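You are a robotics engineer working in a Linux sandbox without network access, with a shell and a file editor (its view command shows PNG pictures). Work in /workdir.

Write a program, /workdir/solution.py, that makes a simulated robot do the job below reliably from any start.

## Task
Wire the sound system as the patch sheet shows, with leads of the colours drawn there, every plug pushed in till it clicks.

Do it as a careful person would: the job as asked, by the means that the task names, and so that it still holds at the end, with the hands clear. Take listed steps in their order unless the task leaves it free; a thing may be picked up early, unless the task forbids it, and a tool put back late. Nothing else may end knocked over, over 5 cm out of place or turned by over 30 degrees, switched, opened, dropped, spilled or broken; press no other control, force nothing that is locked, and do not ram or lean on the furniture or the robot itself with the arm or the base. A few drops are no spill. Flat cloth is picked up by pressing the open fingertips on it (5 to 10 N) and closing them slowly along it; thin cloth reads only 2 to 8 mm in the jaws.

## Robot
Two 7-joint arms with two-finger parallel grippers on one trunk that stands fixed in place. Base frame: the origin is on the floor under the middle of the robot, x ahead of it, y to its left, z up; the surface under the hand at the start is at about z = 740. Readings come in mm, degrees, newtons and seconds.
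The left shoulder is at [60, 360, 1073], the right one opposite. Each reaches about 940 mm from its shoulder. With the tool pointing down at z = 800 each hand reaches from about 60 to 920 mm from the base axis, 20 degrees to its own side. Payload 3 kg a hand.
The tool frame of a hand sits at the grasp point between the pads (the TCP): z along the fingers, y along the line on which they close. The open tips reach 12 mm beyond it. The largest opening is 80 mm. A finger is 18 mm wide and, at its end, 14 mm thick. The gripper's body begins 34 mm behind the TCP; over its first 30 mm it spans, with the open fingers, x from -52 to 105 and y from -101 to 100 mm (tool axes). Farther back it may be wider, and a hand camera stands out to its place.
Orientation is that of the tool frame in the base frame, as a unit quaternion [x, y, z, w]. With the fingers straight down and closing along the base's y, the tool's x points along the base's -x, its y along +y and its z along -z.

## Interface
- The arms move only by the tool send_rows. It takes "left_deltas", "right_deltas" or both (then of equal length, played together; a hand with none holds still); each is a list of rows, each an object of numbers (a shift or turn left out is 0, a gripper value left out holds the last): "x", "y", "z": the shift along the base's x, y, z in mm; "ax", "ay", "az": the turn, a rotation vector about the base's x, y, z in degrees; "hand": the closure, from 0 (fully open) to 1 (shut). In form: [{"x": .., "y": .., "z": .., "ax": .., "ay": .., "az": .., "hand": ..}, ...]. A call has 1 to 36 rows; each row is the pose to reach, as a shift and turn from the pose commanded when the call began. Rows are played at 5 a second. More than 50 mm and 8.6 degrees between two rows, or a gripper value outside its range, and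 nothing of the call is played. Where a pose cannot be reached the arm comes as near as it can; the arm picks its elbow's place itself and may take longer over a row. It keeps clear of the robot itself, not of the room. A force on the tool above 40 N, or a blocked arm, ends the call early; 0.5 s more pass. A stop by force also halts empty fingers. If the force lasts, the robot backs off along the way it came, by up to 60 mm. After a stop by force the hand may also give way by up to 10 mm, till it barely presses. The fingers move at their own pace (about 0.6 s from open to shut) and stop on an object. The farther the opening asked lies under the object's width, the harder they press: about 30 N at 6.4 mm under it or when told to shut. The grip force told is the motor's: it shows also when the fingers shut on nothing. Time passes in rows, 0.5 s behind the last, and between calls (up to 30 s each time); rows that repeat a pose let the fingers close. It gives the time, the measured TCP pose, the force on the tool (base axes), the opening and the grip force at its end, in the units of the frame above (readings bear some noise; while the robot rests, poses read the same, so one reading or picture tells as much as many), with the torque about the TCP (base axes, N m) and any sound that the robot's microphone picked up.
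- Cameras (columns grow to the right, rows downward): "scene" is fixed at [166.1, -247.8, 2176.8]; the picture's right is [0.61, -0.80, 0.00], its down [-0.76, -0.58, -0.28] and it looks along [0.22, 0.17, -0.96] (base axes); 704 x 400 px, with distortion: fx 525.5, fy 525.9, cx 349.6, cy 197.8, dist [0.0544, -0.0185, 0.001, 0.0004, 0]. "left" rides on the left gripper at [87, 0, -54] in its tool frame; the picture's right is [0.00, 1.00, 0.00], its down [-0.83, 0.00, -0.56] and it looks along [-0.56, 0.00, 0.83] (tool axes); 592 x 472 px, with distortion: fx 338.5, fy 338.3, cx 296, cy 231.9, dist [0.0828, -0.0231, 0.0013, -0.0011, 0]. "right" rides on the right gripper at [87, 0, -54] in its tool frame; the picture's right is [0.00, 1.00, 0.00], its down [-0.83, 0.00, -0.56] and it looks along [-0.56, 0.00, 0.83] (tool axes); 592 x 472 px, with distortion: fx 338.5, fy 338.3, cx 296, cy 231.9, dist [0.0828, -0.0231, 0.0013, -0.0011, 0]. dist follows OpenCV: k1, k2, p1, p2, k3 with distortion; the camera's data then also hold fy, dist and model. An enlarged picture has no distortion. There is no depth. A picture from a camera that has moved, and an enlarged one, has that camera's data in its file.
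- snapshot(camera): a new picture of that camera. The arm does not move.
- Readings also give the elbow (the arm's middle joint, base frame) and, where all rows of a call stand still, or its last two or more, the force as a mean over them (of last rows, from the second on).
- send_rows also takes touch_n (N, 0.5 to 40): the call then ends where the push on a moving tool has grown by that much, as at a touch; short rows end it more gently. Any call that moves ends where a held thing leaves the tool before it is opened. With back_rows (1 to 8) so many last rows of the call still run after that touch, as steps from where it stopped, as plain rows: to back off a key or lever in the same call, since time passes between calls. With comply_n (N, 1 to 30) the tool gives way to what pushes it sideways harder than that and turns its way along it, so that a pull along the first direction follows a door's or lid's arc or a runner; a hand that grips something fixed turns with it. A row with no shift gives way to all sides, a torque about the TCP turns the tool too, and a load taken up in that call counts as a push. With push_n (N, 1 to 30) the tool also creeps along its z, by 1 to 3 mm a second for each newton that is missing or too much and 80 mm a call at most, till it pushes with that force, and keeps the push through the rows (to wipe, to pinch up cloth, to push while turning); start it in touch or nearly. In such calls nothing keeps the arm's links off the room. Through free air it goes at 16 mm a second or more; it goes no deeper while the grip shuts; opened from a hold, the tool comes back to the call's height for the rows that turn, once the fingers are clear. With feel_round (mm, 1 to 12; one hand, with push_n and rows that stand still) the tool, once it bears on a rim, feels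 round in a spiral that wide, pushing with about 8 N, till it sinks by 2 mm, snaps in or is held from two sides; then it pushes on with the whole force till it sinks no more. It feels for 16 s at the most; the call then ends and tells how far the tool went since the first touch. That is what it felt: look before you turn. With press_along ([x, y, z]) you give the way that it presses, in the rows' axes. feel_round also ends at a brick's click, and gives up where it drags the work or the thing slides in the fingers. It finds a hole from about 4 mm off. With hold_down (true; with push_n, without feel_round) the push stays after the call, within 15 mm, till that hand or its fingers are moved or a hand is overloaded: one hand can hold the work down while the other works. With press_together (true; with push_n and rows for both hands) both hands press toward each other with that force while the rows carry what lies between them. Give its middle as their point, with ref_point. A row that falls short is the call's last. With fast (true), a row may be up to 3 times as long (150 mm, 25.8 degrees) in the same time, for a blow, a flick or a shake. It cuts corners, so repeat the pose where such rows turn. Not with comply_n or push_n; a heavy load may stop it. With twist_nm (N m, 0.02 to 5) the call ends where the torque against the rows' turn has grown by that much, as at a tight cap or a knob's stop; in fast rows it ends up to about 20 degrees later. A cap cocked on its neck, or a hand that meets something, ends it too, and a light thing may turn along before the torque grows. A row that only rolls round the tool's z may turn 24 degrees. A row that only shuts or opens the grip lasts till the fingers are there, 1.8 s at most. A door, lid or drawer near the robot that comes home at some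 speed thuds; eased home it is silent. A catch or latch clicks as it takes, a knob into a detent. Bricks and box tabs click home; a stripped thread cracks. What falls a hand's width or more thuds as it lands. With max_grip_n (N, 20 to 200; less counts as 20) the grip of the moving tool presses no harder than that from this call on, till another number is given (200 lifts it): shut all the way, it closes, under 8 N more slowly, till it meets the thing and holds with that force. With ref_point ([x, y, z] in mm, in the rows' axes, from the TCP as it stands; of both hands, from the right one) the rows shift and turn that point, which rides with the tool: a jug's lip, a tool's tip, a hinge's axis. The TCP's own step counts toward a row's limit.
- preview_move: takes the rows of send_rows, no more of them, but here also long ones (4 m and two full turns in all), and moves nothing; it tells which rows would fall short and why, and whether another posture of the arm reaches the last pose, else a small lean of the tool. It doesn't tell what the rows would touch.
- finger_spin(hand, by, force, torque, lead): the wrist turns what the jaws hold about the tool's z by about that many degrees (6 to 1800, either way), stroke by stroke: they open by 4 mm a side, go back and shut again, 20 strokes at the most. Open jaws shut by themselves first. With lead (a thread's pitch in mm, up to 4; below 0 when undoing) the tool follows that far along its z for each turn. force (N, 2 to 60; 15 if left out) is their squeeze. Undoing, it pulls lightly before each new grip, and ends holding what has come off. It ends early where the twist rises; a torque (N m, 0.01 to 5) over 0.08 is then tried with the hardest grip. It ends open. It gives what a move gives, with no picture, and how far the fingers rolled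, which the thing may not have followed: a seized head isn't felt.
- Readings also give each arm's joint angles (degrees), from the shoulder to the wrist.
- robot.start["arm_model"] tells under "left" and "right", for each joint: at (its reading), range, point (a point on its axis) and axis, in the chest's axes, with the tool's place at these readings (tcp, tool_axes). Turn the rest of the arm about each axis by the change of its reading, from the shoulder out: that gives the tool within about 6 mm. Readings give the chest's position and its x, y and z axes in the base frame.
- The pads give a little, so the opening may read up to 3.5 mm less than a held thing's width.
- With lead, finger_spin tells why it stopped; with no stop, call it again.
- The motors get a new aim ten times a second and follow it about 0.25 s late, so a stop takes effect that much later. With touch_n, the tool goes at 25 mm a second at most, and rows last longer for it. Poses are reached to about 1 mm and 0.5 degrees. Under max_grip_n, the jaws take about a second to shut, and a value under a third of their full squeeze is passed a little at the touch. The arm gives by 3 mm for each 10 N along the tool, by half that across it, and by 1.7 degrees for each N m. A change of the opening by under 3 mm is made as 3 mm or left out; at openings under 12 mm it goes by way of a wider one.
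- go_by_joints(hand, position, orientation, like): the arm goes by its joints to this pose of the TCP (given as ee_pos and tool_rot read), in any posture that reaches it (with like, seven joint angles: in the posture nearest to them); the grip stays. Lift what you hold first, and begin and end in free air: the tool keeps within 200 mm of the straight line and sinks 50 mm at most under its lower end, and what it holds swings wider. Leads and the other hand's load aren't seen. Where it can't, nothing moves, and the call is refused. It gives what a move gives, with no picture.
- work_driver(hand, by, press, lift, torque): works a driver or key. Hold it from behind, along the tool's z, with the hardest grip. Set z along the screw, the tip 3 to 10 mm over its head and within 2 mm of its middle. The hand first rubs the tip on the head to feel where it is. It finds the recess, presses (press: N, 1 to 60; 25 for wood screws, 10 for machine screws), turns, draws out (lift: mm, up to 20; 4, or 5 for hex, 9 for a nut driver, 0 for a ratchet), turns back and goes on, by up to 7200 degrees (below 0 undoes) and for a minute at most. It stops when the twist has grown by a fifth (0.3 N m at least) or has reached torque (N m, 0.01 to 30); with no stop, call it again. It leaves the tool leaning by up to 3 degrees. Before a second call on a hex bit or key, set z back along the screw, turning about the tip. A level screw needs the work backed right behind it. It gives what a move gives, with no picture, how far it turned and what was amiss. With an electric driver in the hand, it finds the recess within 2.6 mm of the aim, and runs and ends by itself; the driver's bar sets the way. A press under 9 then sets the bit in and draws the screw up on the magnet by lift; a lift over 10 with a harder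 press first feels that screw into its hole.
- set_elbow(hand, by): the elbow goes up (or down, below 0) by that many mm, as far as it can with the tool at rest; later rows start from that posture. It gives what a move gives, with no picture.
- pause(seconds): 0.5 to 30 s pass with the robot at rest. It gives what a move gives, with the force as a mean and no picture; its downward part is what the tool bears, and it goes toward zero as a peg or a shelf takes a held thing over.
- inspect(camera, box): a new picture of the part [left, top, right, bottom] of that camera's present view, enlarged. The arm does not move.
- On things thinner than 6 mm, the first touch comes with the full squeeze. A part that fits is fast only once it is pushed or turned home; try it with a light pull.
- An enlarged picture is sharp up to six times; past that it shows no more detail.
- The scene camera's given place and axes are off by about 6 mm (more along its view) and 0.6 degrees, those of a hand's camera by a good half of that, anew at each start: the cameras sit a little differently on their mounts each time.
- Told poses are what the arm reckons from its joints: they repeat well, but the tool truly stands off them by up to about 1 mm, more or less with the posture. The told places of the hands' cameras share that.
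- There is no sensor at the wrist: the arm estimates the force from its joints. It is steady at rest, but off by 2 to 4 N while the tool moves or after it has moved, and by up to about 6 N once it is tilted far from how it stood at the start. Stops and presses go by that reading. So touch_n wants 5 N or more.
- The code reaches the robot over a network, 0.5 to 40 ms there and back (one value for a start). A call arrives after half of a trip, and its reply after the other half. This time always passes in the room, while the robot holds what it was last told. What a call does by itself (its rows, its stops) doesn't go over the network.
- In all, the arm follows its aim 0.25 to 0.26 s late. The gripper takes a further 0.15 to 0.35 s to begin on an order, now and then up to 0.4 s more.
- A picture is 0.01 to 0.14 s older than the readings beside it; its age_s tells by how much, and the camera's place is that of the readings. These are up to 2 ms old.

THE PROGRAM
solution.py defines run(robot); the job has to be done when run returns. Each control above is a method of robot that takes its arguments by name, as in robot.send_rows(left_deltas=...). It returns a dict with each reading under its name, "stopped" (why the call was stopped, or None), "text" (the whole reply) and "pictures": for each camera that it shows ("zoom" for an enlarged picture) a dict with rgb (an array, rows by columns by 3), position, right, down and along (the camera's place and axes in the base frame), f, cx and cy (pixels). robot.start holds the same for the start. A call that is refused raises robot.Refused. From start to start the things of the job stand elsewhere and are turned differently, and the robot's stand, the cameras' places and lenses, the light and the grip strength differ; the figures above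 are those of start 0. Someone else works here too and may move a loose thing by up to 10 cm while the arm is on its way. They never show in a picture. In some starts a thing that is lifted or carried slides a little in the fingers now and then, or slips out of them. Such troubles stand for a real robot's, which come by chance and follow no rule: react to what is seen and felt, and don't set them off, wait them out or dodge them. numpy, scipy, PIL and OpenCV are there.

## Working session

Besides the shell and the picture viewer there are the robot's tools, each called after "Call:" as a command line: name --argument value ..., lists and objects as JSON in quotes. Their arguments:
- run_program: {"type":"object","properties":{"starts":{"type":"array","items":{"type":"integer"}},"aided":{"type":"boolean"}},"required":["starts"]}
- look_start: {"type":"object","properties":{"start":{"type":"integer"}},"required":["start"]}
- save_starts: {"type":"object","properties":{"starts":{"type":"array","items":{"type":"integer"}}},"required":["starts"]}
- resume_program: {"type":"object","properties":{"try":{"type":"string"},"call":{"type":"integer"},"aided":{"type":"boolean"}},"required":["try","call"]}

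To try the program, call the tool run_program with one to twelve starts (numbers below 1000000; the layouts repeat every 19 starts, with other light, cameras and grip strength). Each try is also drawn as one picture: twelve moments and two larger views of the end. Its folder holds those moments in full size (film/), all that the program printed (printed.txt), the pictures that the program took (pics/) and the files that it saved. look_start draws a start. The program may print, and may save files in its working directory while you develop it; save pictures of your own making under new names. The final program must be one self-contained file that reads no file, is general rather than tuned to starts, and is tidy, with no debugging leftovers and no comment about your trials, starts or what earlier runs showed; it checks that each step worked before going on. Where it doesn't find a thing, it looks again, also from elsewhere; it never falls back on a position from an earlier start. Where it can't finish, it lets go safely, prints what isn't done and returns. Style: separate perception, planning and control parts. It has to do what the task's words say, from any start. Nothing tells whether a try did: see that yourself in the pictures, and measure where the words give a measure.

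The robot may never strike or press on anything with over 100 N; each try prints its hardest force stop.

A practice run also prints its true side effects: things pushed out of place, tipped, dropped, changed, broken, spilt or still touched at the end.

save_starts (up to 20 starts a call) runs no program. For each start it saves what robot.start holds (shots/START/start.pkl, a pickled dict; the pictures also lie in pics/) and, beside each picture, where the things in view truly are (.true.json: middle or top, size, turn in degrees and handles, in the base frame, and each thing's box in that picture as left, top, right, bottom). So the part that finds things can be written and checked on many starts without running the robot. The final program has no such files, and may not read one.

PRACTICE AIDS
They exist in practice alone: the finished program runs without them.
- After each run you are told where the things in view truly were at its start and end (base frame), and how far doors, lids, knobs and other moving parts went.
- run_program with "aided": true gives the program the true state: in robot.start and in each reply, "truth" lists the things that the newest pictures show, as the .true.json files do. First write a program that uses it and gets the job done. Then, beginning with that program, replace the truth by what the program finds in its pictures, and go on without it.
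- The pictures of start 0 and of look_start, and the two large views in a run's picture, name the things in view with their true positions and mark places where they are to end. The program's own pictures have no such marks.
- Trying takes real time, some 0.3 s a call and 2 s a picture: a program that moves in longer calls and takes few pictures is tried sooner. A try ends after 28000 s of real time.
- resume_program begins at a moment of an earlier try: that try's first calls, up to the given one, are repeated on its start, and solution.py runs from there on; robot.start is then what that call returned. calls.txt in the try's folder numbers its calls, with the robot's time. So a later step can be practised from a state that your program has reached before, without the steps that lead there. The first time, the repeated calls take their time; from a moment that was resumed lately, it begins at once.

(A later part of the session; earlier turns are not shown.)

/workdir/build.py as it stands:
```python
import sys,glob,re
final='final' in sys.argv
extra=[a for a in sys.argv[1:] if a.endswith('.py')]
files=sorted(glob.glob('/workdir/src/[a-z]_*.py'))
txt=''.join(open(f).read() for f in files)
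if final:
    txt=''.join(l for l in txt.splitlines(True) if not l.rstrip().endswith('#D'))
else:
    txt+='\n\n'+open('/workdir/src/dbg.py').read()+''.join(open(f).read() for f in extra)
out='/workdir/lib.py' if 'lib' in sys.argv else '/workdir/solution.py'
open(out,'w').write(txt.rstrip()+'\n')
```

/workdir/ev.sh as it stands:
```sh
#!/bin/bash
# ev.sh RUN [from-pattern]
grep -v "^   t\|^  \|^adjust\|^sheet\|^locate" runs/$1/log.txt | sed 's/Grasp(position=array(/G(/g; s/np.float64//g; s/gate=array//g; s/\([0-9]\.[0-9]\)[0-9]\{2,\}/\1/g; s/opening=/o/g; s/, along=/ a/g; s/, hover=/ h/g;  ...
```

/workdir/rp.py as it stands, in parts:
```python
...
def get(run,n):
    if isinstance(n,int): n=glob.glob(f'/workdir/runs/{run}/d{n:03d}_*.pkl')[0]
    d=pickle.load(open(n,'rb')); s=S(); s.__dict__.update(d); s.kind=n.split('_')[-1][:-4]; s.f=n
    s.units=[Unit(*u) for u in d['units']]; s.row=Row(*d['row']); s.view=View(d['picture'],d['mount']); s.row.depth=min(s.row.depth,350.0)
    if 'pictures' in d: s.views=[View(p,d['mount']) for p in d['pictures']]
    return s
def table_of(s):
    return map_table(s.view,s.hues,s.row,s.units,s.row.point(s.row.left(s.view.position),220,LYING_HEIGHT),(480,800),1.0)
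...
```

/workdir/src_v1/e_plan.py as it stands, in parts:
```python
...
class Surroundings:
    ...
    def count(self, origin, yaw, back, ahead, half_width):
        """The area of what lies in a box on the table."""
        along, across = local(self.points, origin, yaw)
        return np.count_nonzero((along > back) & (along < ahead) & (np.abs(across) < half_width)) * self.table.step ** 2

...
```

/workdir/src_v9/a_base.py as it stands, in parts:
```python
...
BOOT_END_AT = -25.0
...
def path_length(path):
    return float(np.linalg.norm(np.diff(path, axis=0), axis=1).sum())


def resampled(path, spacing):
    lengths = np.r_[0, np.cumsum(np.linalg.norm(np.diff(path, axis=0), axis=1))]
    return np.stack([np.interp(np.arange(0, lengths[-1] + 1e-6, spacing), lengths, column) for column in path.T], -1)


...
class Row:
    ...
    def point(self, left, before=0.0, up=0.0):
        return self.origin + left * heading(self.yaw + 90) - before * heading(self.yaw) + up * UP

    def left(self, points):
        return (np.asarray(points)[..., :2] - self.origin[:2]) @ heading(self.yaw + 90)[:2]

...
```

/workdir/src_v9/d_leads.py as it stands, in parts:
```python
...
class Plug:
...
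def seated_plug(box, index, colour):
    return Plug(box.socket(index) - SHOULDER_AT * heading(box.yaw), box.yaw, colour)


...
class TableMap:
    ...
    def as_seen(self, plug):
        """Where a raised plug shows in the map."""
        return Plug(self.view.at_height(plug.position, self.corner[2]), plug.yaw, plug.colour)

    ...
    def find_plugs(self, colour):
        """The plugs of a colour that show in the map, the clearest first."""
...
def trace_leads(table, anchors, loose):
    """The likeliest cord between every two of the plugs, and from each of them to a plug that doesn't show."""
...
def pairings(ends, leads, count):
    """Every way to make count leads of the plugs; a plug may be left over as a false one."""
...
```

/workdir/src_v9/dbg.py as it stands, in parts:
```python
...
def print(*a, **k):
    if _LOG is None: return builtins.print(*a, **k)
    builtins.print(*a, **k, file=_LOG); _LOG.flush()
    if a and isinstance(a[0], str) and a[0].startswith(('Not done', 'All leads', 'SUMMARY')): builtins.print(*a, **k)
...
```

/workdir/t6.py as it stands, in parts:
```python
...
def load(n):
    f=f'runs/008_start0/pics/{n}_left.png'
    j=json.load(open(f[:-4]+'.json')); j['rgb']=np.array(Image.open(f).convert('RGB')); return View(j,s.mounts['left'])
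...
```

```bash
cd /workdir; ./ev.sh 043_start23 260 | tail -60; python3 build.py lib; python3 rp.py 043_start23 37 41 44 46 47 48 49 50 53
```

```text
SCAN 39 2 [] [(441, -134, 16, 1.72), (446, -260, -21, 1.71), (415, -318, -23, 1.64), (481, -207, 11, 1.42)] -> [([1, 0], 10.2, 400), ([2, 3], 5.3, 412)] 1.0
SCAN 40 2 [] [(482, -206, 7, 1.73), (444, -259, -27, 1.73), (413, -317, -27, 1.71), (442, -133, 14, 1.68)] -> [([2, 0], 4.5, 416), ([1, 3], 10.3, 400)] 2.2
SCAN 41 2 [] [(441, -133, 17, 1.75), (481, -206, 11, 1.67)] -> [([0, -1], 25.0, 416), ([1, -1], 25.0, 416)] -40.0
STEP 2 (1, 4) left [ 442. -133.  746.] 14 0.44 stuck 0
CLOSE 42 [([452.0, -132.0, 748.0], -76.0, 90)]
GRASP 0 True [ 1.2 -0.7  0. ] -1 1.7 0 G([ 441.64, -134.41,  754.5 ] y13.1 t12, o28 a-2 h0.0, ([0., 0., 0.]))
HELD 43 [-3.4 -0.7  1.2] {'size': [16.0, 16.0, 74.0], 'yaw': -90.0, 'tilt': 91, 'foot_top_z': [778.0, 795.0]}
SEEN [-2.5  0.6  0.8  1. ] 3.21 False
PUSH (1, 4) True True [ 3.3 -0.7 -0.7] [-0.01 -0.31  0.24]
SCAN 44 2 [(1, 4)] [(594, 69, 0, 1.0), (415, -317, -49, 1.77), (497, -226, -38, 1.76), (464, -217, -55, 1.66)] -> [([0, 2], 4.9, 444), ([1, 3], 2.7, 420)] 7.4
STEP 2 (3, 1) right [ 497. -226.  746.] -38 0.64 stuck 0
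CLOSE 45 [([504.0, -231.0, 748.0], -129.0, 90)]
GRASP 105 True [-0.6  1.8  0. ] -2 1.68 28 G([ 497.99, -225.15,  754.5 ] y-12.0 t12, o35 a2 h0.0, ([0., 0., 0.]))
FETCH (G([ 528.63, -250.86,  754.2 ] y-15.0 t4.0, o22.0 a42.0 h0.0, ([0., 0., 0.])), 'to', array([ 489., -171.,  757.]), 'lift', 50, 'cost', 36, 'turn', 0, array([ 434., -126.]))
SCAN 46 2 [(1, 4)] [(594, 69, 0, 1.0), (392, -199, -82, 1.79), (349, -239, -68, 1.76), (453, -164, -37, 1.73)] -> [([3, 0], 4.6, 440), ([1, 2], 2.8, 420)] 0.2
SCAN 47 2 [(1, 4)] [(599, 81, 0, 1.0), (453, -163, -40, 1.71), (350, -238, -68, 1.7), (392, -198, -81, 1.69)] -> [([3, 0], 9.5, 448), ([1, 2], 2.8, 416)] 0.2
SCAN 48 2 [(1, 4)] [(599, 57, 0, 1.0), (392, -201, -82, 1.76), (454, -164, -38, 1.74), (351, -240, -69, 1.73)] -> [([0, 1], 4.5, 448), ([2, 3], 3.1, 420)] 0.3
SCAN 49 2 [(1, 4)] [(596, 97, 0, 1.0), (452, -162, -41, 1.74), (392, -195, -78, 1.58), (349, -235, -65, 1.57)] -> [([0, 1], 30.0, 399), ([2, 3], 30.0, 875)] 0.0
SCAN 50 2 [(1, 4)] [(596, 40, 0, 1.0), (455, -164, -38, 1.6), (392, -199, -79, 1.3)] -> [([2, 0], 3.2, 440), ([1, -1], 25.0, 460)] -30.0
STEP 2 (3, 1) right [ 392. -201.  746.] -82 1.07 stuck 1
CLOSE 51 [([394.0, -210.0, 748.0], -172.0, 90)]
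GRASP 0 True [0.7 3.5 0. ] 0 1.59 7 G([ 392.69, -195.51,  754.5 ] y-75.0 t12, o28 a-2 h0.0, ([0., 0., 0.]))
FAULT slide 4.0 -1.8 -2.0
HELD 52 [ 3.7  0.3 -3.1] {'size': [16.0, 16.0, 74.0], 'yaw': -91.0, 'tilt': 88, 'foot_top_z': [773.0, 793.0]}
SEEN [ 1.8  0.  -1.  -2.5] 3.3 ('CORRECTED', (14.5), (-4.1), (7.7))
PUSH (3, 1) True True [-4.9  0.1  3.1] [0.   0.02 1.  ]
UNWIND right [64.2, -13.6, -42.6, 127.7, 0.9, 85.5, 23.9] 869.6 [ 432.  -202.5 1069.1]
SCAN 53 2 [] [(319, -313, -107, 1.75), (479, -192, -53, 1.39)] -> [([1, 0], 24.1, 256)] 6.8
STEP 2 (3, 2) right [ 319. -313.  746.] -107 1.16 stuck 0
CLOSE 54 [([316.0, -323.0, 748.0], 163.0, 90)]
GRASP inf True [1.6 1.7 0. ] 2 1.65 None None
FETCH (G([ 331.58, -274.49,  753.6 ] y-108.4 t4.0, o14.0 a-37.0 h0.0, ([0., 0., 0.])), 'to', array([ 412., -294.,  780.]), 'lift', 50, 'cost', 27, 'turn', 90, array([ 421., -298.]))
SCAN 55 2 [] [(428, -358, -73, 1.79), (470, -194, -50, 1.55)] -> [([1, 0], 25.1, 256)] 9.0
STEP 2 (3, 2) right [ 428. -358.  746.] -73 0.8 stuck 1
CLOSE 56 [([431.0, -368.0, 748.0], -163.0, 90)]
GRASP 0 True [0.1 1.3 0. ] 0 1.67 0 G([ 427.96, -354.77,  754.5 ] y-73.1 t12, o28 a-2 h0.0, ([0., 0., 0.]))
HELD 57 [-0.2  0.4  0.2] {'size': [16.0, 16.0, 74.0], 'yaw': -91.0, 'tilt': 90, 'foot_top_z': [777.0, 796.0]}
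SEEN [-1.   0.   1.1 -0.5] 3.39 False
PUSH (3, 2) True True [-0.1 -0.7 -0.8] [-0.   -0.33  0.6 ]
SCAN 58 2 [(3, 2)] [(593, -341, 0, 1.0), (419, -229, -76, 1.69)] -> [([0, 1], 30.0, 1180)] 6.7
STEP 2 (1, 5) left [ 419. -229.  746.] -76 0.72 stuck 0
CLOSE 59 [([422.0, -241.0, 748.0], -165.0, 87)]
GRASP 27 True [ 1.9 -0.6  0. ] 0 1.7 -7 G([ 421.16, -231.71,  754.5 ] y-83.0 t12, o23 a2 h18.0, ([-29.78,  -3.66,   0.  ]))
FETCH None
SCAN 60 2 [(3, 2)] [(593, -341, 0, 1.0), (419, -229, -75, 1.66)] -> [([0, 1], 30.0, 969)] 6.2
STEP 2 (1, 5) left [ 419. -229.  746.] -75 0.72 stuck 1
CLOSE 61 [([422.0, -241.0, 748.0], -165.0, 87)]
GRASP 27 True [ 1.2 -0.2  0. ] -1 1.67 -7 G([ 420.78, -231.36,  754.5 ] y-83.0 t12, o23 a2 h18.0, ([-29.78,  -3.66,   0.  ]))
FETCH None
SEATS {(1, 4): [2.0, -1.0], (3, 1): [-1.0, -0.0], (3, 2): [-0.5, -1.0]}
SCAN 64 2 [(3, 2)] [(595, -341, 0, 1.0), (419, -229, -75, 1.68)] -> [([0, 1], 30.0, 971)] 6.6
STEP 2 (1, 5) left [ 419. -229.  746.] -75 0.72 stuck 2
CLOSE 65 [([422.0, -241.0, 748.0], -165.0, 87)]
GRASP 28 True [ 1.6 -0.5  0. ] -1 1.69 -7 G([ 421.1 , -231.44,  754.5 ] y-83.0 t12, o23 a2 h18.0, ([-29.78,  -3.66,   0.  ]))
HELD 66 [ 2.3 -0.7  0.6] {'size': [16.0, 16.0, 74.0], 'yaw': -91.0, 'tilt': 89, 'foot_top_z': [776.0, 795.0]}
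SEEN [ 1.   0.4  1.6 -1.5] 2.88 False
PUSH (1, 5) True True [-3.   0.   0.1] [-0.01 -0.29  0.27]
SEATS {(0, 2): [0.5, -1.0], (0, 1): [0.2, -0.0], (1, 1): [0.2, -0.5], (1, 0): [0.5, -0.0], (1, 3): [0.7, -0.5], (1, 2): [1.2, -1.5], (1, 4): [1.5, -1.0], (1, 5): [1.0, -1.5], (2, 1): [-0.5, -1.0], (2, 0): [-1.5, 0.0], (3, 1): [-0.2, 0.0], (3, 2): [-0.0, -1.0]}
All leads are wired.
SUMMARY {'STEP': 20, 'SCAN': 28, 'FETCH': 4, 'MISSED': 0, 'PUSH': 16, 'snap': 12, 'RESEAT': 1, 'SNAG': 0, 'TRACK': 0, 'pop': 0, 'thud': 0} real 1874
```

View /workdir/v/m.png

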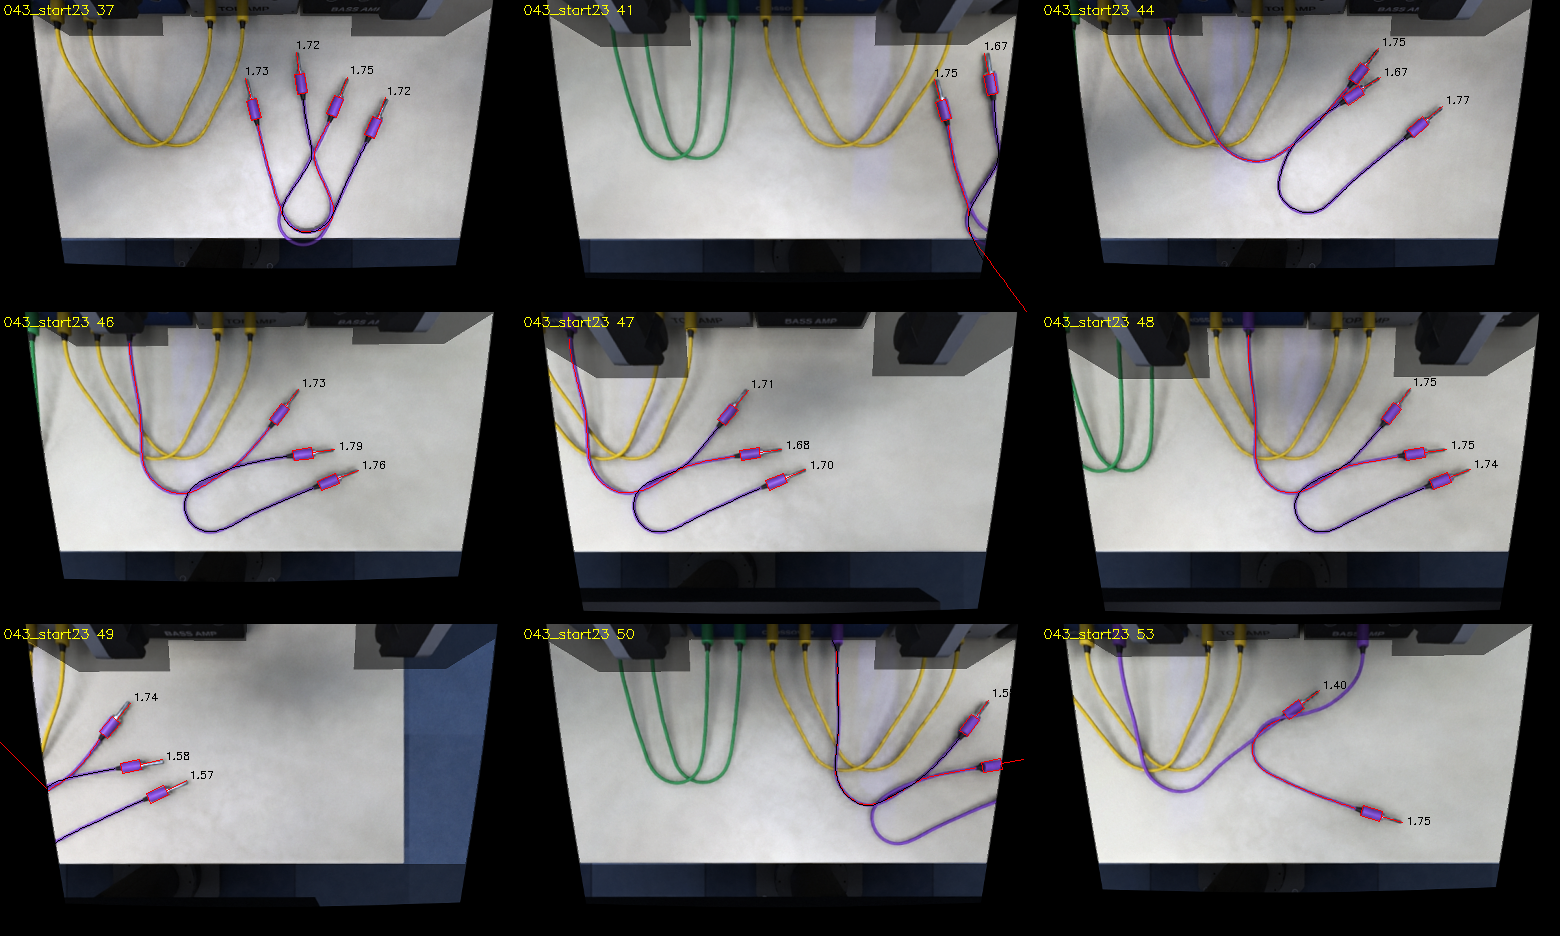

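```bash
cd /workdir; cat > t30.py <<'E'
from rp import *
import multiprocessing as mp, os
LINKS={frozenset(l) for l in [((0,1),(1,0)),((0,2),(1,1)),((1,2),(2,0)),((1,3),(2,1)),((1,4),(3,1)),((1,5),(3,2))]}
def work(f):
    s=get(None,f); out=[]
    tm=table_of(s)
    for colour in ([s.colour] if s.kind=='scan' else range(3)):
        seated={l:tm.as_seen(seated_plug(s.units[l[0]],l[1],colour)) for l,c in s.plugged.items() if c==colour}
        if len(seated)<2: continue
        loose=[p for p in tm.find_plugs(colour) if not any(map(p.overlaps,seated.values()))][:5-len(seated)]
        A=list(seated.values()); L=trace_leads(tm,A,loose)
        def price(leads):
            plugs=[p for l in leads for p in l.plugs]
            return sum(l.cost for l in leads)+6*sum(max(1.4-p.score,0) for p in plugs if p in loose)+20*sum(p.score-1.1 for p in loose if p not in plugs)
        O=[o for o in pairings(A+loose,L,2) if all(any(a in l.plugs for l in o) for a in A)]
        for a,b in itertools.combinations(sorted(seated),2):
            k=frozenset((seated[a],seated[b]))
            y=min([price(o) for o in O if L[k] in o]+[99]); n=min([price(o) for o in O if L[k] not in o]+[99])
            off=(s.row.left(seated[a].position)+s.row.left(seated[b].position))/2-s.row.left(s.view.position)
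            out.append((f[5:],s.kind,colour,a,b,frozenset((a,b)) in LINKS,len(seated),len(loose),round(off),round(n-y,1),round(L[k].cost,1),round(path_length(L[k].path))))
    return out
if __name__=='__main__':
    F=[]
    for r in sys.argv[1:]:
        for f in sorted(glob.glob(f'runs/{r}*/d*_scan.pkl')+glob.glob(f'runs/{r}*/d*_end.pkl')):
            d=pickle.load(open(f,'rb'))
            if 'end' in f or sum(c==d['colour'] for c in d['plugged'].values())>=2: F.append(f)
    print(len(F))
    with mp.Pool(2) as p: R=sum(p.map(work,F,4),[])
    pickle.dump(R,open('t30.pkl','wb'))
E
time OMP_NUM_THREADS=1 python3 t30.py 043 039; python3 - <<'E'
import pickle,numpy as np
R=pickle.load(open('/workdir/t30.pkl','rb'))
for r in R:
    if r[0].startswith('043_start23') and r[2]==2: print(r)
R=[r for r in R if not (r[0].startswith('043_start23') and r[2]==2)]
for ns in (2,3,4):
  for link in (True,False):
    for lo,hi in ((0,120),(120,220),(220,900)):
        m=np.array([r[9] for r in R if r[6]==ns and r[5]==link and lo<=abs(r[8])<hi])
        if len(m): print(ns,link,lo,len(m),np.percentile(m,[0,2,10,25,50,75,90,100]).round(1))
E
```

```text
270
('043_start23/d053_scan.pkl', 'scan', 2, (1, 4), (3, 1), True, 2, 2, 90, np.float64(-46.8), 30.0, 1168)
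('043_start23/d055_scan.pkl', 'scan', 2, (1, 4), (3, 1), True, 2, 2, 145, np.float64(-48.1), 30.0, 1164)
('043_start23/d058_scan.pkl', 'scan', 2, (1, 4), (3, 1), True, 3, 1, 172, np.float64(-46.1), 30.0, 1165)
('043_start23/d058_scan.pkl', 'scan', 2, (1, 4), (3, 2), False, 3, 1, 147, np.float64(-46.1), 30.0, 1123)
('043_start23/d058_scan.pkl', 'scan', 2, (3, 1), (3, 2), False, 3, 1, -41, np.float64(46.1), np.float64(6.4), 448)
('043_start23/d060_scan.pkl', 'scan', 2, (1, 4), (3, 1), True, 3, 1, 178, np.float64(-40.0), 30.0, 633)
('043_start23/d060_scan.pkl', 'scan', 2, (1, 4), (3, 2), False, 3, 1, 153, np.float64(-40.0), 30.0, 708)
('043_start23/d060_scan.pkl', 'scan', 2, (3, 1), (3, 2), False, 3, 1, -34, np.float64(40.0), np.float64(6.3), 448)
('043_start23/d064_scan.pkl', 'scan', 2, (1, 4), (3, 1), True, 3, 1, 177, np.float64(-39.7), 30.0, 634)
('043_start23/d064_scan.pkl', 'scan', 2, (1, 4), (3, 2), False, 3, 1, 152, np.float64(-39.7), 30.0, 711)
('043_start23/d064_scan.pkl', 'scan', 2, (3, 1), (3, 2), False, 3, 1, -35, np.float64(39.7), np.float64(7.3), 452)
('043_start23/d071_end.pkl', 'end', 2, (1, 4), (1, 5), False, 4, 0, -236, np.float64(22.9), np.float64(7.1), 456)
('043_start23/d071_end.pkl', 'end', 2, (1, 4), (3, 1), True, 4, 0, -401, np.float64(-22.9), 30.0, 837)
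('043_start23/d071_end.pkl', 'end', 2, (1, 4), (3, 2), False, 4, 0, -426, np.float64(-22.9), 30.0, 902)
('043_start23/d071_end.pkl', 'end', 2, (1, 5), (3, 1), False, 4, 0, -426, np.float64(-22.9), 30.0, 885)
('043_start23/d071_end.pkl', 'end', 2, (1, 5), (3, 2), True, 4, 0, -452, np.float64(-22.9), 30.0, 950)
('043_start23/d071_end.pkl', 'end', 2, (3, 1), (3, 2), False, 4, 0, -617, np.float64(22.9), 30.0, 162)
('043_start23/d072_end.pkl', 'end', 2, (1, 4), (1, 5), False, 4, 0, 124, np.float64(47.7), np.float64(5.8), 448)
('043_start23/d072_end.pkl', 'end', 2, (1, 4), (3, 1), True, 4, 0, -41, np.float64(-47.7), 30.0, 1300)
('043_start23/d072_end.pkl', 'end', 2, (1, 4), (3, 2), False, 4, 0, -66, np.float64(-47.7), 30.0, 1252)
('043_start23/d072_end.pkl', 'end', 2, (1, 5), (3, 1), False, 4, 0, -66, np.float64(-47.7), 30.0, 1342)
('043_start23/d072_end.pkl', 'end', 2, (1, 5), (3, 2), True, 4, 0, -92, np.float64(-47.7), 30.0, 1295)
('043_start23/d072_end.pkl', 'end', 2, (3, 1), (3, 2), False, 4, 0, -257, np.float64(47.7), np.float64(6.6), 452)
2 True 0 65 [-0.3 -0.   8.3 13.3 25.6 39.1 49.6 51.2]
2 True 120 37 [ 1.9  2.   3.7 14.6 36.2 48.8 50.5 53.2]
2 True 220 14 [-6.3 -5.6 -2.5  0.   0.   9.8 27.  27.3]
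3 True 0 69 [-6.  -3.8  0.4  1.2  2.6 28.6 40.3 48.3]
3 True 120 29 [ 2.3  3.   6.6 12.4 26.7 32.4 46.1 48.7]
3 True 220 3 [ 3.3  3.5  4.5  6.2  9.1 17.7 22.9 26.3]
3 False 0 140 [-51.9 -51.1 -49.6 -47.4 -28.8  -2.5  -0.9   6. ]
3 False 120 59 [-51.8 -51.  -50.  -48.6 -38.4 -26.2  -7.3  -4.4]
3 False 220 3 [-46.3 -46.2 -46.  -45.6 -44.8 -39.1 -35.7 -33.4]
4 True 0 116 [-2.8 -2.2 -0.6  1.5  8.1 12.3 13.8 15.5]
4 True 120 29 [-0.7 -0.7 -0.6 -0.4  2.7  4.6  6.7 10.1]
4 True 220 139 [-6.9 -5.3 -3.3 -2.5  0.   0.   0.   3.6]
4 False 0 214 [-48.6 -48.2 -44.7 -26.9 -11.4  -3.    0.5   2.8]
4 False 120 53 [-44.5 -44.5 -42.3 -41.5 -16.4 -12.8  -2.2   3.3]
4 False 220 301 [-44.5 -43.8 -41.1   0.    0.    0.    2.5   6.9]
real	6m35.477s
user	12m52.203s
sys	0m4.233s
```

```bash
cd /workdir; grep -h "RESEAT.*True" runs/0[2-4]*/log.txt | grep -E "^RESEAT \([0-9], [0-9]\) [-0-9.e]+ True" | cut -c1-120; grep -l "pop" runs/0[2-4]*/log.txt | while read f; do c=$(grep -v SUMMARY $f | grep -c pop); [ $c -gt 0 ] && echo $f $c; done; python3 - <<'E'
import glob,re
tot=0;low=[]
for f in sorted(glob.glob('/workdir/runs/0[2-4]*/log.txt')):
    if int(f.split('/')[-2][:3]) not in (26,27,38,39,40,43): continue
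    grp=[];prev=''
    for l in open(f):
        if l.startswith('SCAN'):
            grp.append(l)
        elif l.startswith(('STEP','SEATS')) and grp:
            anch='[]' not in grp[0].split('[(')[0]
            c=max(float(g.split()[-1]) for g in grp)
            n=grp[0].split('->')[1].count('([')
            if anch and n>1:
                tot+=1
                if c<5: low.append((f.split('/')[-2],grp[0].split()[1],prev,[g.split()[-1] for g in grp]))
            grp=[]
        if l.startswith(('FETCH','PUSH','MISSED')) and not grp: prev=l.split()[0]
print(tot,len(low))
for x in low: print(x)
E
```

```text
RESEAT (1, 4) 0.34945712801176015 True False [-0.4  0.8 -0.6]
RESEAT (1, 4) -0.6223728806762381 True False [ 0.6  0.1 -0.4]
RESEAT (2, 0) 0.11754001841255224 True False [-0.1 -0.1 -0.1]
RESEAT (1, 2) -0.059953510661292085 True False [ 0.1 -0.3  0.4]
RESEAT (1, 5) -0.08427981829408816 True False [ 0.1  0.6 -0.1]
RESEAT (1, 5) -0.1121775282363373 True False [ 0.1  0.2 -0.1]
RESEAT (1, 5) 0.8541799349789415 True False [-0.9  1.2  0.3]
RESEAT (0, 2) -0.2951390328245264 True False [0.3 0.8 0.5]
RESEAT (0, 2) -0.20401456044555513 True False [ 0.2  0.3 -0.4]
RESEAT (0, 2) 0.07742419771723862 True False [-0.1 -0.1  1.3]
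RESEAT (0, 2) 0.04196053129541975 True False [-0.   0.4  0.4]
RESEAT (1, 3) 0.6258854804175559 True False [-0.6  0.9  0.6]
runs/040_start21/log.txt 2
runs/040_start25/log.txt 2
runs/040_start28/log.txt 3
runs/040_start32/log.txt 2
runs/040_start36/log.txt 1
280 11
('026_start138', '36', 'PUSH', ['-29.8', '-29.8', '-28.1', '0.3', '-40.0'])
('038_start175', '36', 'FETCH', ['0.5', '0.3', '0.1', '0.0', '-29.4'])
('039_start194', '34', 'FETCH', ['1.4', '1.0', '0.3', '0.0', '-28.6'])
('040_start21', '40', 'PUSH', ['-10.0', '-10.0', '4.0', '-10.0', '-10.0'])
('040_start23', '51', 'FETCH', ['0.1', '1.5', '1.0', '0.0', '-29.5'])
('040_start25', '48', 'FETCH', ['3.8', '4.8', '2.9', '4.9', '-24.1'])
('040_start36', '49', 'PUSH', ['4.3', '4.4', '3.8', '-29.6', '-26.5'])
('040_start36', '113', 'PUSH', ['2.1', '0.4', '2.1', '-30.0', '-40.0'])
('040_start36', '119', 'FETCH', ['3.1', '2.9', '2.1', '0.8', '-40.0'])
('043_start23', '46', 'FETCH', ['0.2', '0.2', '0.3', '0.0', '-30.0'])
('043_start25', '6', 'PUSH', ['3.3', '4.0', '-21.8', '1.0', '-30.0'])
```

```bash
cd /workdir; cat src/y_arm.py; cat t_fault.py mkexp.py
```

```text
# ----------------------------------------------------------------------------------------------
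# Control: the arms
# ----------------------------------------------------------------------------------------------

class Snagged(Exception):
    """A hand can't be moved without towing something."""


class Arms:
    """Moves the hands along straight lines and keeps the newest readings."""
    MAX_ROWS = 36
    GIVE = 0.37               # of the arm, in mm for each newton
    OUT_OF_CORDS = TABLE_Z + 255.0      # no cord that is plugged at both ends reaches the fingers here
    GENTLY = dict(stride=10.0, touch_n=7.0)
    EASY_POSTURE = [10.0, 0.0, 0.0, 130.0, 0.0, 70.0, 15.0]

    def __init__(self, robot):
        self.robot = robot
        self.reading = robot.start
        self.aim = {hand: self.pose(hand) for hand in HANDS}
        self.mount = {hand: np.zeros(6) for hand in HANDS}

    def pose(self, hand):
        return Pose(np.array(self.reading[hand + "_ee_pos"], float),
                    Rotation.from_quat(self.reading[hand + "_tool_rot"]))

    def opening(self, hand):
        return self.reading[hand + "_gripper_width"]

    def look(self, hand, box=None):
        if box is None:
            reply = self.robot.snapshot(camera=hand)
            self.truth = reply.get("truth")  #D
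            return View(reply["pictures"][hand], self.mount[hand])
        return View(self.robot.inspect(camera=hand, box=box)["pictures"]["zoom"], self.mount[hand])

    def _steps(self, hand, poses, stride):
        steps, last = [], self.aim[hand]
        for pose in poses:
            shift = pose.position - last.position
            turn = (pose.rotation * last.rotation.inv()).as_rotvec()
            count = int(np.ceil(max(np.linalg.norm(shift) / stride, np.degrees(np.linalg.norm(turn)) / 8.0, 1)))
            steps += [Pose(last.position + shift * k / count, Rotation.from_rotvec(turn * k / count) * last.rotation)
                      for k in range(1, count + 1)]
            last = pose
        return steps

    def _rows(self, hand, steps, opening):
        rows = []
        for step in steps:
            shift = step.position - self.aim[hand].position
            turn = (step.rotation * self.aim[hand].rotation.inv()).as_rotvec(degrees=True)
            rows.append({k: float(v) for k, v in zip(("x", "y", "z", "ax", "ay", "az"), (*shift, *turn))})
            if opening is not None:
                rows[-1]["hand"] = float(np.clip(1 - opening / FULL_OPENING, 0, 1))
        return rows

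    def follow(self, paths, opening=None, stride=46.0, rest=0, **options):
        """Takes each named hand through its poses. Returns whether nothing stopped them."""
        steps = {hand: self._steps(hand, poses, stride) for hand, poses in paths.items()}
        count = max(map(len, steps.values())) + rest
        steps = {hand: path + path[-1:] * (count - len(path)) for hand, path in steps.items()}
        for first in range(0, count, self.MAX_ROWS):
            parts = {hand: path[first:first + self.MAX_ROWS] for hand, path in steps.items()}
            rows = {hand + "_deltas": self._rows(hand, part, opening) for hand, part in parts.items()}
            self.reading = self.robot.send_rows(**rows, **options)
            DBG.move(self, parts, options)  #D
            for hand, part in parts.items():
                self._update_aim(hand, part[-1], self.reading["stopped"] or "push_n" in options)
            if self.reading["stopped"]:
                return False
        return True

    def _update_aim(self, hand, asked, changed):
        """Keeps track of the commanded pose, from which rows count. Under load the hand stands off it."""
        reached, force = self.pose(hand), np.array(self.reading[hand + "_force"], float)
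        load = np.linalg.norm(force)
        if changed or np.linalg.norm(reached.position - asked.position) > 1.5 + 1.6 * self.GIVE * load:
            asked = reached.shifted(-self.GIVE * force * (load > 6.0))
        self.aim[hand] = asked

    def move(self, hand, *poses, **options):
        return self.follow({hand: poses or [self.aim[hand]]}, **options)

    def drifted(self, hand):
        """Whether the first and third joints have turned far against each other."""
        angles = self.reading[hand + "_joint angles"]
        return abs(angles[0] - angles[2]) > 60

    def unwind(self, hand, pose):
        """Goes to a pose by the joints, into an easy posture. The hand must be in free air."""
        print('UNWIND', hand, self.reading[hand + "_joint angles"], self.reading["t"], self.pose(hand).position)  #D
        with contextlib.suppress(self.robot.Refused):
            self.reading = self.robot.go_by_joints(hand=hand, position=pose.position.tolist(),
                                                   orientation=pose.rotation.as_quat().tolist(), like=self.EASY_POSTURE)
            self._update_aim(hand, pose, False)
            print('   ->', self.reading[hand + "_joint angles"], (self.pose(hand).position - pose.position).round(1))  #D

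    def press(self, hand, way, force, sway=0.0, **options):
        """Presses along a level direction, circling by sway meanwhile. Returns whether something clicked."""
        here = self.aim[hand]
        ring = [here.shifted(sway * (np.cos(angle) * UP + np.sin(angle) * np.cross(UP, way)))
                for angle in np.linspace(0, 2 * np.pi, 9) if sway]
        self.move(hand, *ring, here, rest=3, push_n=force, press_along=[float(v) for v in way], **options)
        return self.heard("snap") or self.heard("click")

    def heard(self, sound):
        return sound in str(self.reading.get("heard"))

    def come_down(self, hand, pose, opening=None):
        """Lowers the hand to a pose, gently at the end. Returns whether it got there."""
        height = self.aim[hand].position[2] - pose.position[2]
        if height < 50 or self.move(hand, pose.shifted(50 * UP), opening=opening):
            self.move(hand, *(pose.shifted(rest * UP) for rest in (4.0, 2.0, 1.0, 0.0)), opening=opening, stride=5.0,
                      touch_n=9.0)
        return self.pose(hand).position[2] - pose.position[2] < 3.0

    def grip(self, hand):
        self.move(hand, opening=0.0)
        return self.opening(hand)

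    def rise(self, hand, z):
        self.move(hand, self.aim[hand].shifted(max(z - self.aim[hand].position[2], 0.0) * UP))

    def withdraw(self, hand, opening, way, lean, hues):
        """Opens the fingers a little and draws them slowly up, leaning against way, till they are free of cords.

        Once over the things they open wider, lest a plug is caught between them.
        """
        self.move(hand, self.pose(hand), opening=opening)
        out = UP - lean * way
        self.move(hand, self.aim[hand].shifted(60 * out), **self.GENTLY)
        for aside, roll in ((0.0, 36), (40.0, 45), (-80.0, 45), (110.0, 54), (-140.0, 54), (70.0, 54)):
            rest = max(self.OUT_OF_CORDS - self.aim[hand].position[2], 0.0)
            if not self.move(hand, self.aim[hand].shifted(rest * out), opening=max(opening, 50.0), **self.GENTLY):
                slack = 30 * unit(self.reading[hand + "_force"])
            elif cord_on_fingers(self.look(hand), self.pose(hand), self.opening(hand), hues):
                slack, roll = -90 * out, 66
            else:
                print('   free', cord_on_fingers.stat)  #D
                return
            print('SNAG', self.pose(hand).position, self.reading[hand + "_force"], slack)  #D
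            self.shake_off(hand, slack, aside * np.cross(UP, way), roll)
        raise Snagged(f"a cord hangs on the {hand} hand")

    def shake_off(self, hand, slack, shift, roll):
        """Gives slack to a cord that has caught on a finger's pad and rolls the open hand to both sides to drop it."""
        self.move(hand, self.aim[hand].shifted(slack), self.aim[hand].shifted(slack + shift), opening=FULL_OPENING,
                  **self.GENTLY)
        upright = self.aim[hand]
        for side in (1, -1):
            turns = Rotation.from_euler("x", side * np.arange(3.0, roll + 1, 3.0)[:, None], degrees=True)
            self.move(hand, *(Pose(upright.position, upright.rotation * turn) for turn in turns), **self.GENTLY)
            self.move(hand, upright)




_carry, _step = Job.carry, Job.step
def _capped(self, *a):
    if self.arms.reading["t"] > 1500: raise ValueError("time cap")
    return _step(self, *a)
Job.step = _capped
def _faulty(self, hand, grasp, home, way):
    if not hasattr(self, "fault"):
        self.fault = np.random.default_rng(int(abs(self.arms.robot.start["left_ee_pos"][0]) * 10) + int(self.arms.robot.start["pictures"]["left"]["rgb"].sum() % 1000))
    r = self.fault.random()
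    if r < 0.10:
        free = grasp.pose().shifted(grasp.gate + 4 * UP)
        if grasp.gate.any():
            self.arms.move(hand, grasp.pose().shifted(4 * UP), free, stride=5.0, touch_n=12.0)
        back = max(TIP_AT + 26 - self.row.before(free.position), 0.0)
        lifted = free.shifted((CARRY_Z - free.position[2]) * UP - back * way)
        above = home.shifted((CARRY_Z - home.position[2]) * UP - (PIN_LENGTH + 22) * way)
        steps = self.arms._steps(hand, [lifted, above], 15.0)
        k = self.fault.integers(2, len(steps))
        self.arms.move(hand, *steps[:k], touch_n=12.0)
        self.arms.move(hand, opening=24.0, rest=2)
        self.arms.move(hand, opening=0.0)
        print("FAULT drop", k, len(steps), self.arms.pose(hand).position, self.arms.opening(hand))
        return False
    if r < 0.45 and self.row.before(grasp.position) > 70:
        ahead, up, pitch = self.fault.uniform(-5, 5), self.fault.uniform(0.3, 3), self.fault.uniform(-7, 14)
        self.arms.move(hand, opening=24.0)
        self.arms.move(hand, Pose(grasp.position - ahead * heading(grasp.yaw) + up * UP, tool_rotation(grasp.yaw, grasp.tilt - pitch)), touch_n=12.0)
        self.arms.grip(hand)
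        print("FAULT slide", round(ahead, 1), round(-up, 1), round(pitch, 1))
    return _carry(self, hand, grasp, home, way)
Job.carry = _faulty
import zlib,base64,sys,pickle,glob,numpy as np,subprocess
# mkexp.py RUN N [extra python for job] : resume with the state of dump N
run,n=sys.argv[1],int(sys.argv[2]); extra=sys.argv[3] if len(sys.argv)>3 else ''
d=pickle.load(open(glob.glob(f'/workdir/runs/{run}/d{n:03d}_*.pkl')[0],'rb'))
start=int(run.split('start')[1])%19
st=pickle.load(open(f'/workdir/shots/{start}/start.pkl','rb'))
L=lambda a:np.asarray(a).tolist()
open('/workdir/t_exp.py','w').write(f'''

def run(robot):
    import zlib, base64
    robot.start.setdefault("arm_model", {st["arm_model"]!r})
    job = Job(robot)
    job.row = Row(np.array({L(d['row'][0])}), {float(d['row'][1])})
    job.units = [Unit(np.array(m), y, c, p) for m, y, c, p in {[(L(m),float(y),c,float(p)) for m,y,c,p in d['units']]}]
    job.arms.mount = {{h: np.array(m) for h, m in {({h:L(m) for h,m in d['mounts'].items()})}.items()}}
    job.sheet = Sheet([3, 6, 3, 3], {[float(h) for h in d['hues']]}, [Link(0, ((0, 1), (1, 0))), Link(0, ((0, 2), (1, 1))), Link(1, ((1, 2), (2, 0))), Link(1, ((1, 3), (2, 1))), Link(2, ((1, 4), (3, 1))), Link(2, ((1, 5), (3, 2)))])
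    job.plugged = {d['plugged']!r}
    job.arms.rise({d['hand']!r}, CLEAR_Z + 100)
    job.row.depth = 350.0
    job.tops = pickle.loads(zlib.decompress(base64.b64decode({base64.b64encode(zlib.compress(pickle.dumps([t.astype(np.float16) for t in d['tops']]))).decode()!r})))
    job.tops = [t.astype(np.float32) for t in job.tops]
    {extra}
    for _ in range(2):
        for colour in range(3):
            job.wire(colour)
        unsure = job.check_seats(list(job.plugged))
        if not job.faults([]):
            break
    DBG.end(job)
    job.stand_clear()
    print("Not done", job.faults(unsure))
    DBG.finish()
''')
subprocess.run(['python3','build.py','t_exp.py'],cwd='/workdir')
print('call', [l.split()[0] for l in open(f'/workdir/runs/{run}/calls.txt') if l[0].isdigit() and float(l.split()[1])<=d['t']+0.01][-1])
```

```bash
cd /workdir; cat > t31.py <<'E'
from rp import *
import re
rows=[]
for f in sorted(glob.glob('/workdir/runs/0[2-4]*/log.txt')):
    run=f.split('/')[-2]
    if int(run[:3]) not in (26,27,38,39,40,43): continue
    fetch=None;grp=[]
    for l in open(f):
        if l.startswith('FETCH') and 'Grasp' in l:
            num=r'[-\d.e]+'
            goal=np.array(re.findall(num,l.split("'to', array(")[1].split(')')[0]),float)
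            pred=np.array(re.findall(num,l.rsplit('array(',1)[1]),float)
            along=float(re.search(r'along=(?:np.float64\()?([-\d.]+)',l).group(1))
            fetch=goal,pred,along;grp=[]
        elif l.startswith('MISSED'): fetch=None
        elif l.startswith('SCAN') and fetch: grp.append(l)
        elif l.startswith(('STEP',)) and grp:
            g=max(grp,key=lambda g:float(g.split()[-1])); c=float(g.split()[-1])
            d=pickle.load(open(glob.glob(f'runs/{run}/d{int(g.split()[1]):03d}_*')[0],'rb'))
            if d['begun']:
                goal,pred,along=fetch
                P=[Plug(p,y,0) for p,y,_ in d['ends']]
                for ix,path,cost in d['leads']:
                    if 0 in ix and -1 not in ix:
                        k=max(ix); 
                        if ix[0]==0: path=path[::-1]
                        pt=P[k].point(along)[:2] if along>0 else resampled(path,1.0)[min(int(BOOT_END_AT-along),len(resampled(path,1.0))-1)]
                        oth=[round(np.linalg.norm(p.point(BOOT_END_AT)[:2]-pred)) for j,p in enumerate(P) if j not in (0,k)]
                        rows.append((run,g.split()[1],c,along,round(np.linalg.norm(pt-goal[:2])),round(np.linalg.norm(P[k].point(BOOT_END_AT)[:2]-pred)),oth))
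            fetch=None;grp=[]
for r in sorted(rows,key=lambda r:r[3]):
    if r[-1]: print(r)
for lo,hi in((0,99),(-90,0),(-999,-90)):
    a=np.array([r[4:6] for r in rows if lo<r[3]<=hi]); print(lo,len(a),np.percentile(a,[50,75,90,100],axis=0).T)
E
python3 t31.py
```

```text
('027_start148', '32', 20.0, -229.0, 32, 23, [118, 108])
('043_start34', '46', 20.0, -173.0, 166, 62, [85, 129])
('039_start186', '32', 20.0, -133.0, 89, 32, [65, 88])
('040_start34', '35', 20.0, -133.0, 97, 30, [73, 107])
('038_start167', '34', 20.0, -125.0, 88, 31, [63, 98])
('026_start129', '32', 20.0, -117.0, 150, 60, [73, 110])
('027_start155', '18', 5.7, -109.0, 42, 26, [55, 123])
('039_start193', '18', 9.4, -109.0, 18, 26, [141, 86])
('040_start22', '18', 9.5, -109.0, 16, 28, [142, 87])
('043_start22', '18', 5.4, -109.0, 45, 27, [124, 56])
('026_start136', '18', 9.7, -101.0, 17, 26, [137, 83])
('038_start165', '31', 20.0, -101.0, 32, 24, [156, 111])
('026_start127', '31', 20.0, -93.0, 24, 30, [157, 114])
('027_start146', '31', 20.0, -93.0, 31, 35, [155, 103])
('040_start32', '94', 20.0, -85.0, 36, 10, [174, 99])
('040_start36', '47', 6.6, -85.0, 32, 14, [64, 61])
('040_start36', '45', 6.6, -69.0, 201, 189, [27, 112])
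('026_start132', '18', 20.0, -53.0, 14, 36, [164, 104])
('027_start142', '18', 20.0, -53.0, 43, 46, [144, 90])
('038_start170', '18', 20.0, -53.0, 41, 47, [108, 165])
('040_start19', '24', 20.0, -53.0, 46, 53, [120, 178])
('040_start32', '47', 20.0, -53.0, 33, 31, [214, 148])
('043_start28', '25', 20.0, -53.0, 32, 37, [142, 88])
('027_start142', '21', 20.0, -45.0, 30, 33, [168, 109])
('027_start148', '39', 7.9, -45.0, 174, 182, [115, 77])
('043_start28', '28', 20.0, -45.0, 34, 38, [147, 89])
('040_start25', '51', 4.9, -37.0, 15, 10, [45, 100])
('040_start36', '119', 3.1, -37.0, 9, 8, [156, 45])
('038_start175', '36', 0.5, 35.0, 13, 18, [63, 120])
('039_start194', '34', 1.4, 42.0, 17, 22, [71, 135])
('040_start23', '52', 1.5, 42.0, 102, 57, [17, 117])
('043_start23', '48', 0.3, 42.0, 116, 68, [23, 130])
0 5 [[102.  105.  111.6 116. ]
 [ 57.   68.   88.4 102. ]]
-90 46 [[ 35.5   55.5   88.5  201.  ]
 [ 41.5   55.25  84.   189.  ]]
-999 54 [[ 88.5  151.5  185.7  197.  ]
 [ 68.   118.25 185.3  202.  ]]
```

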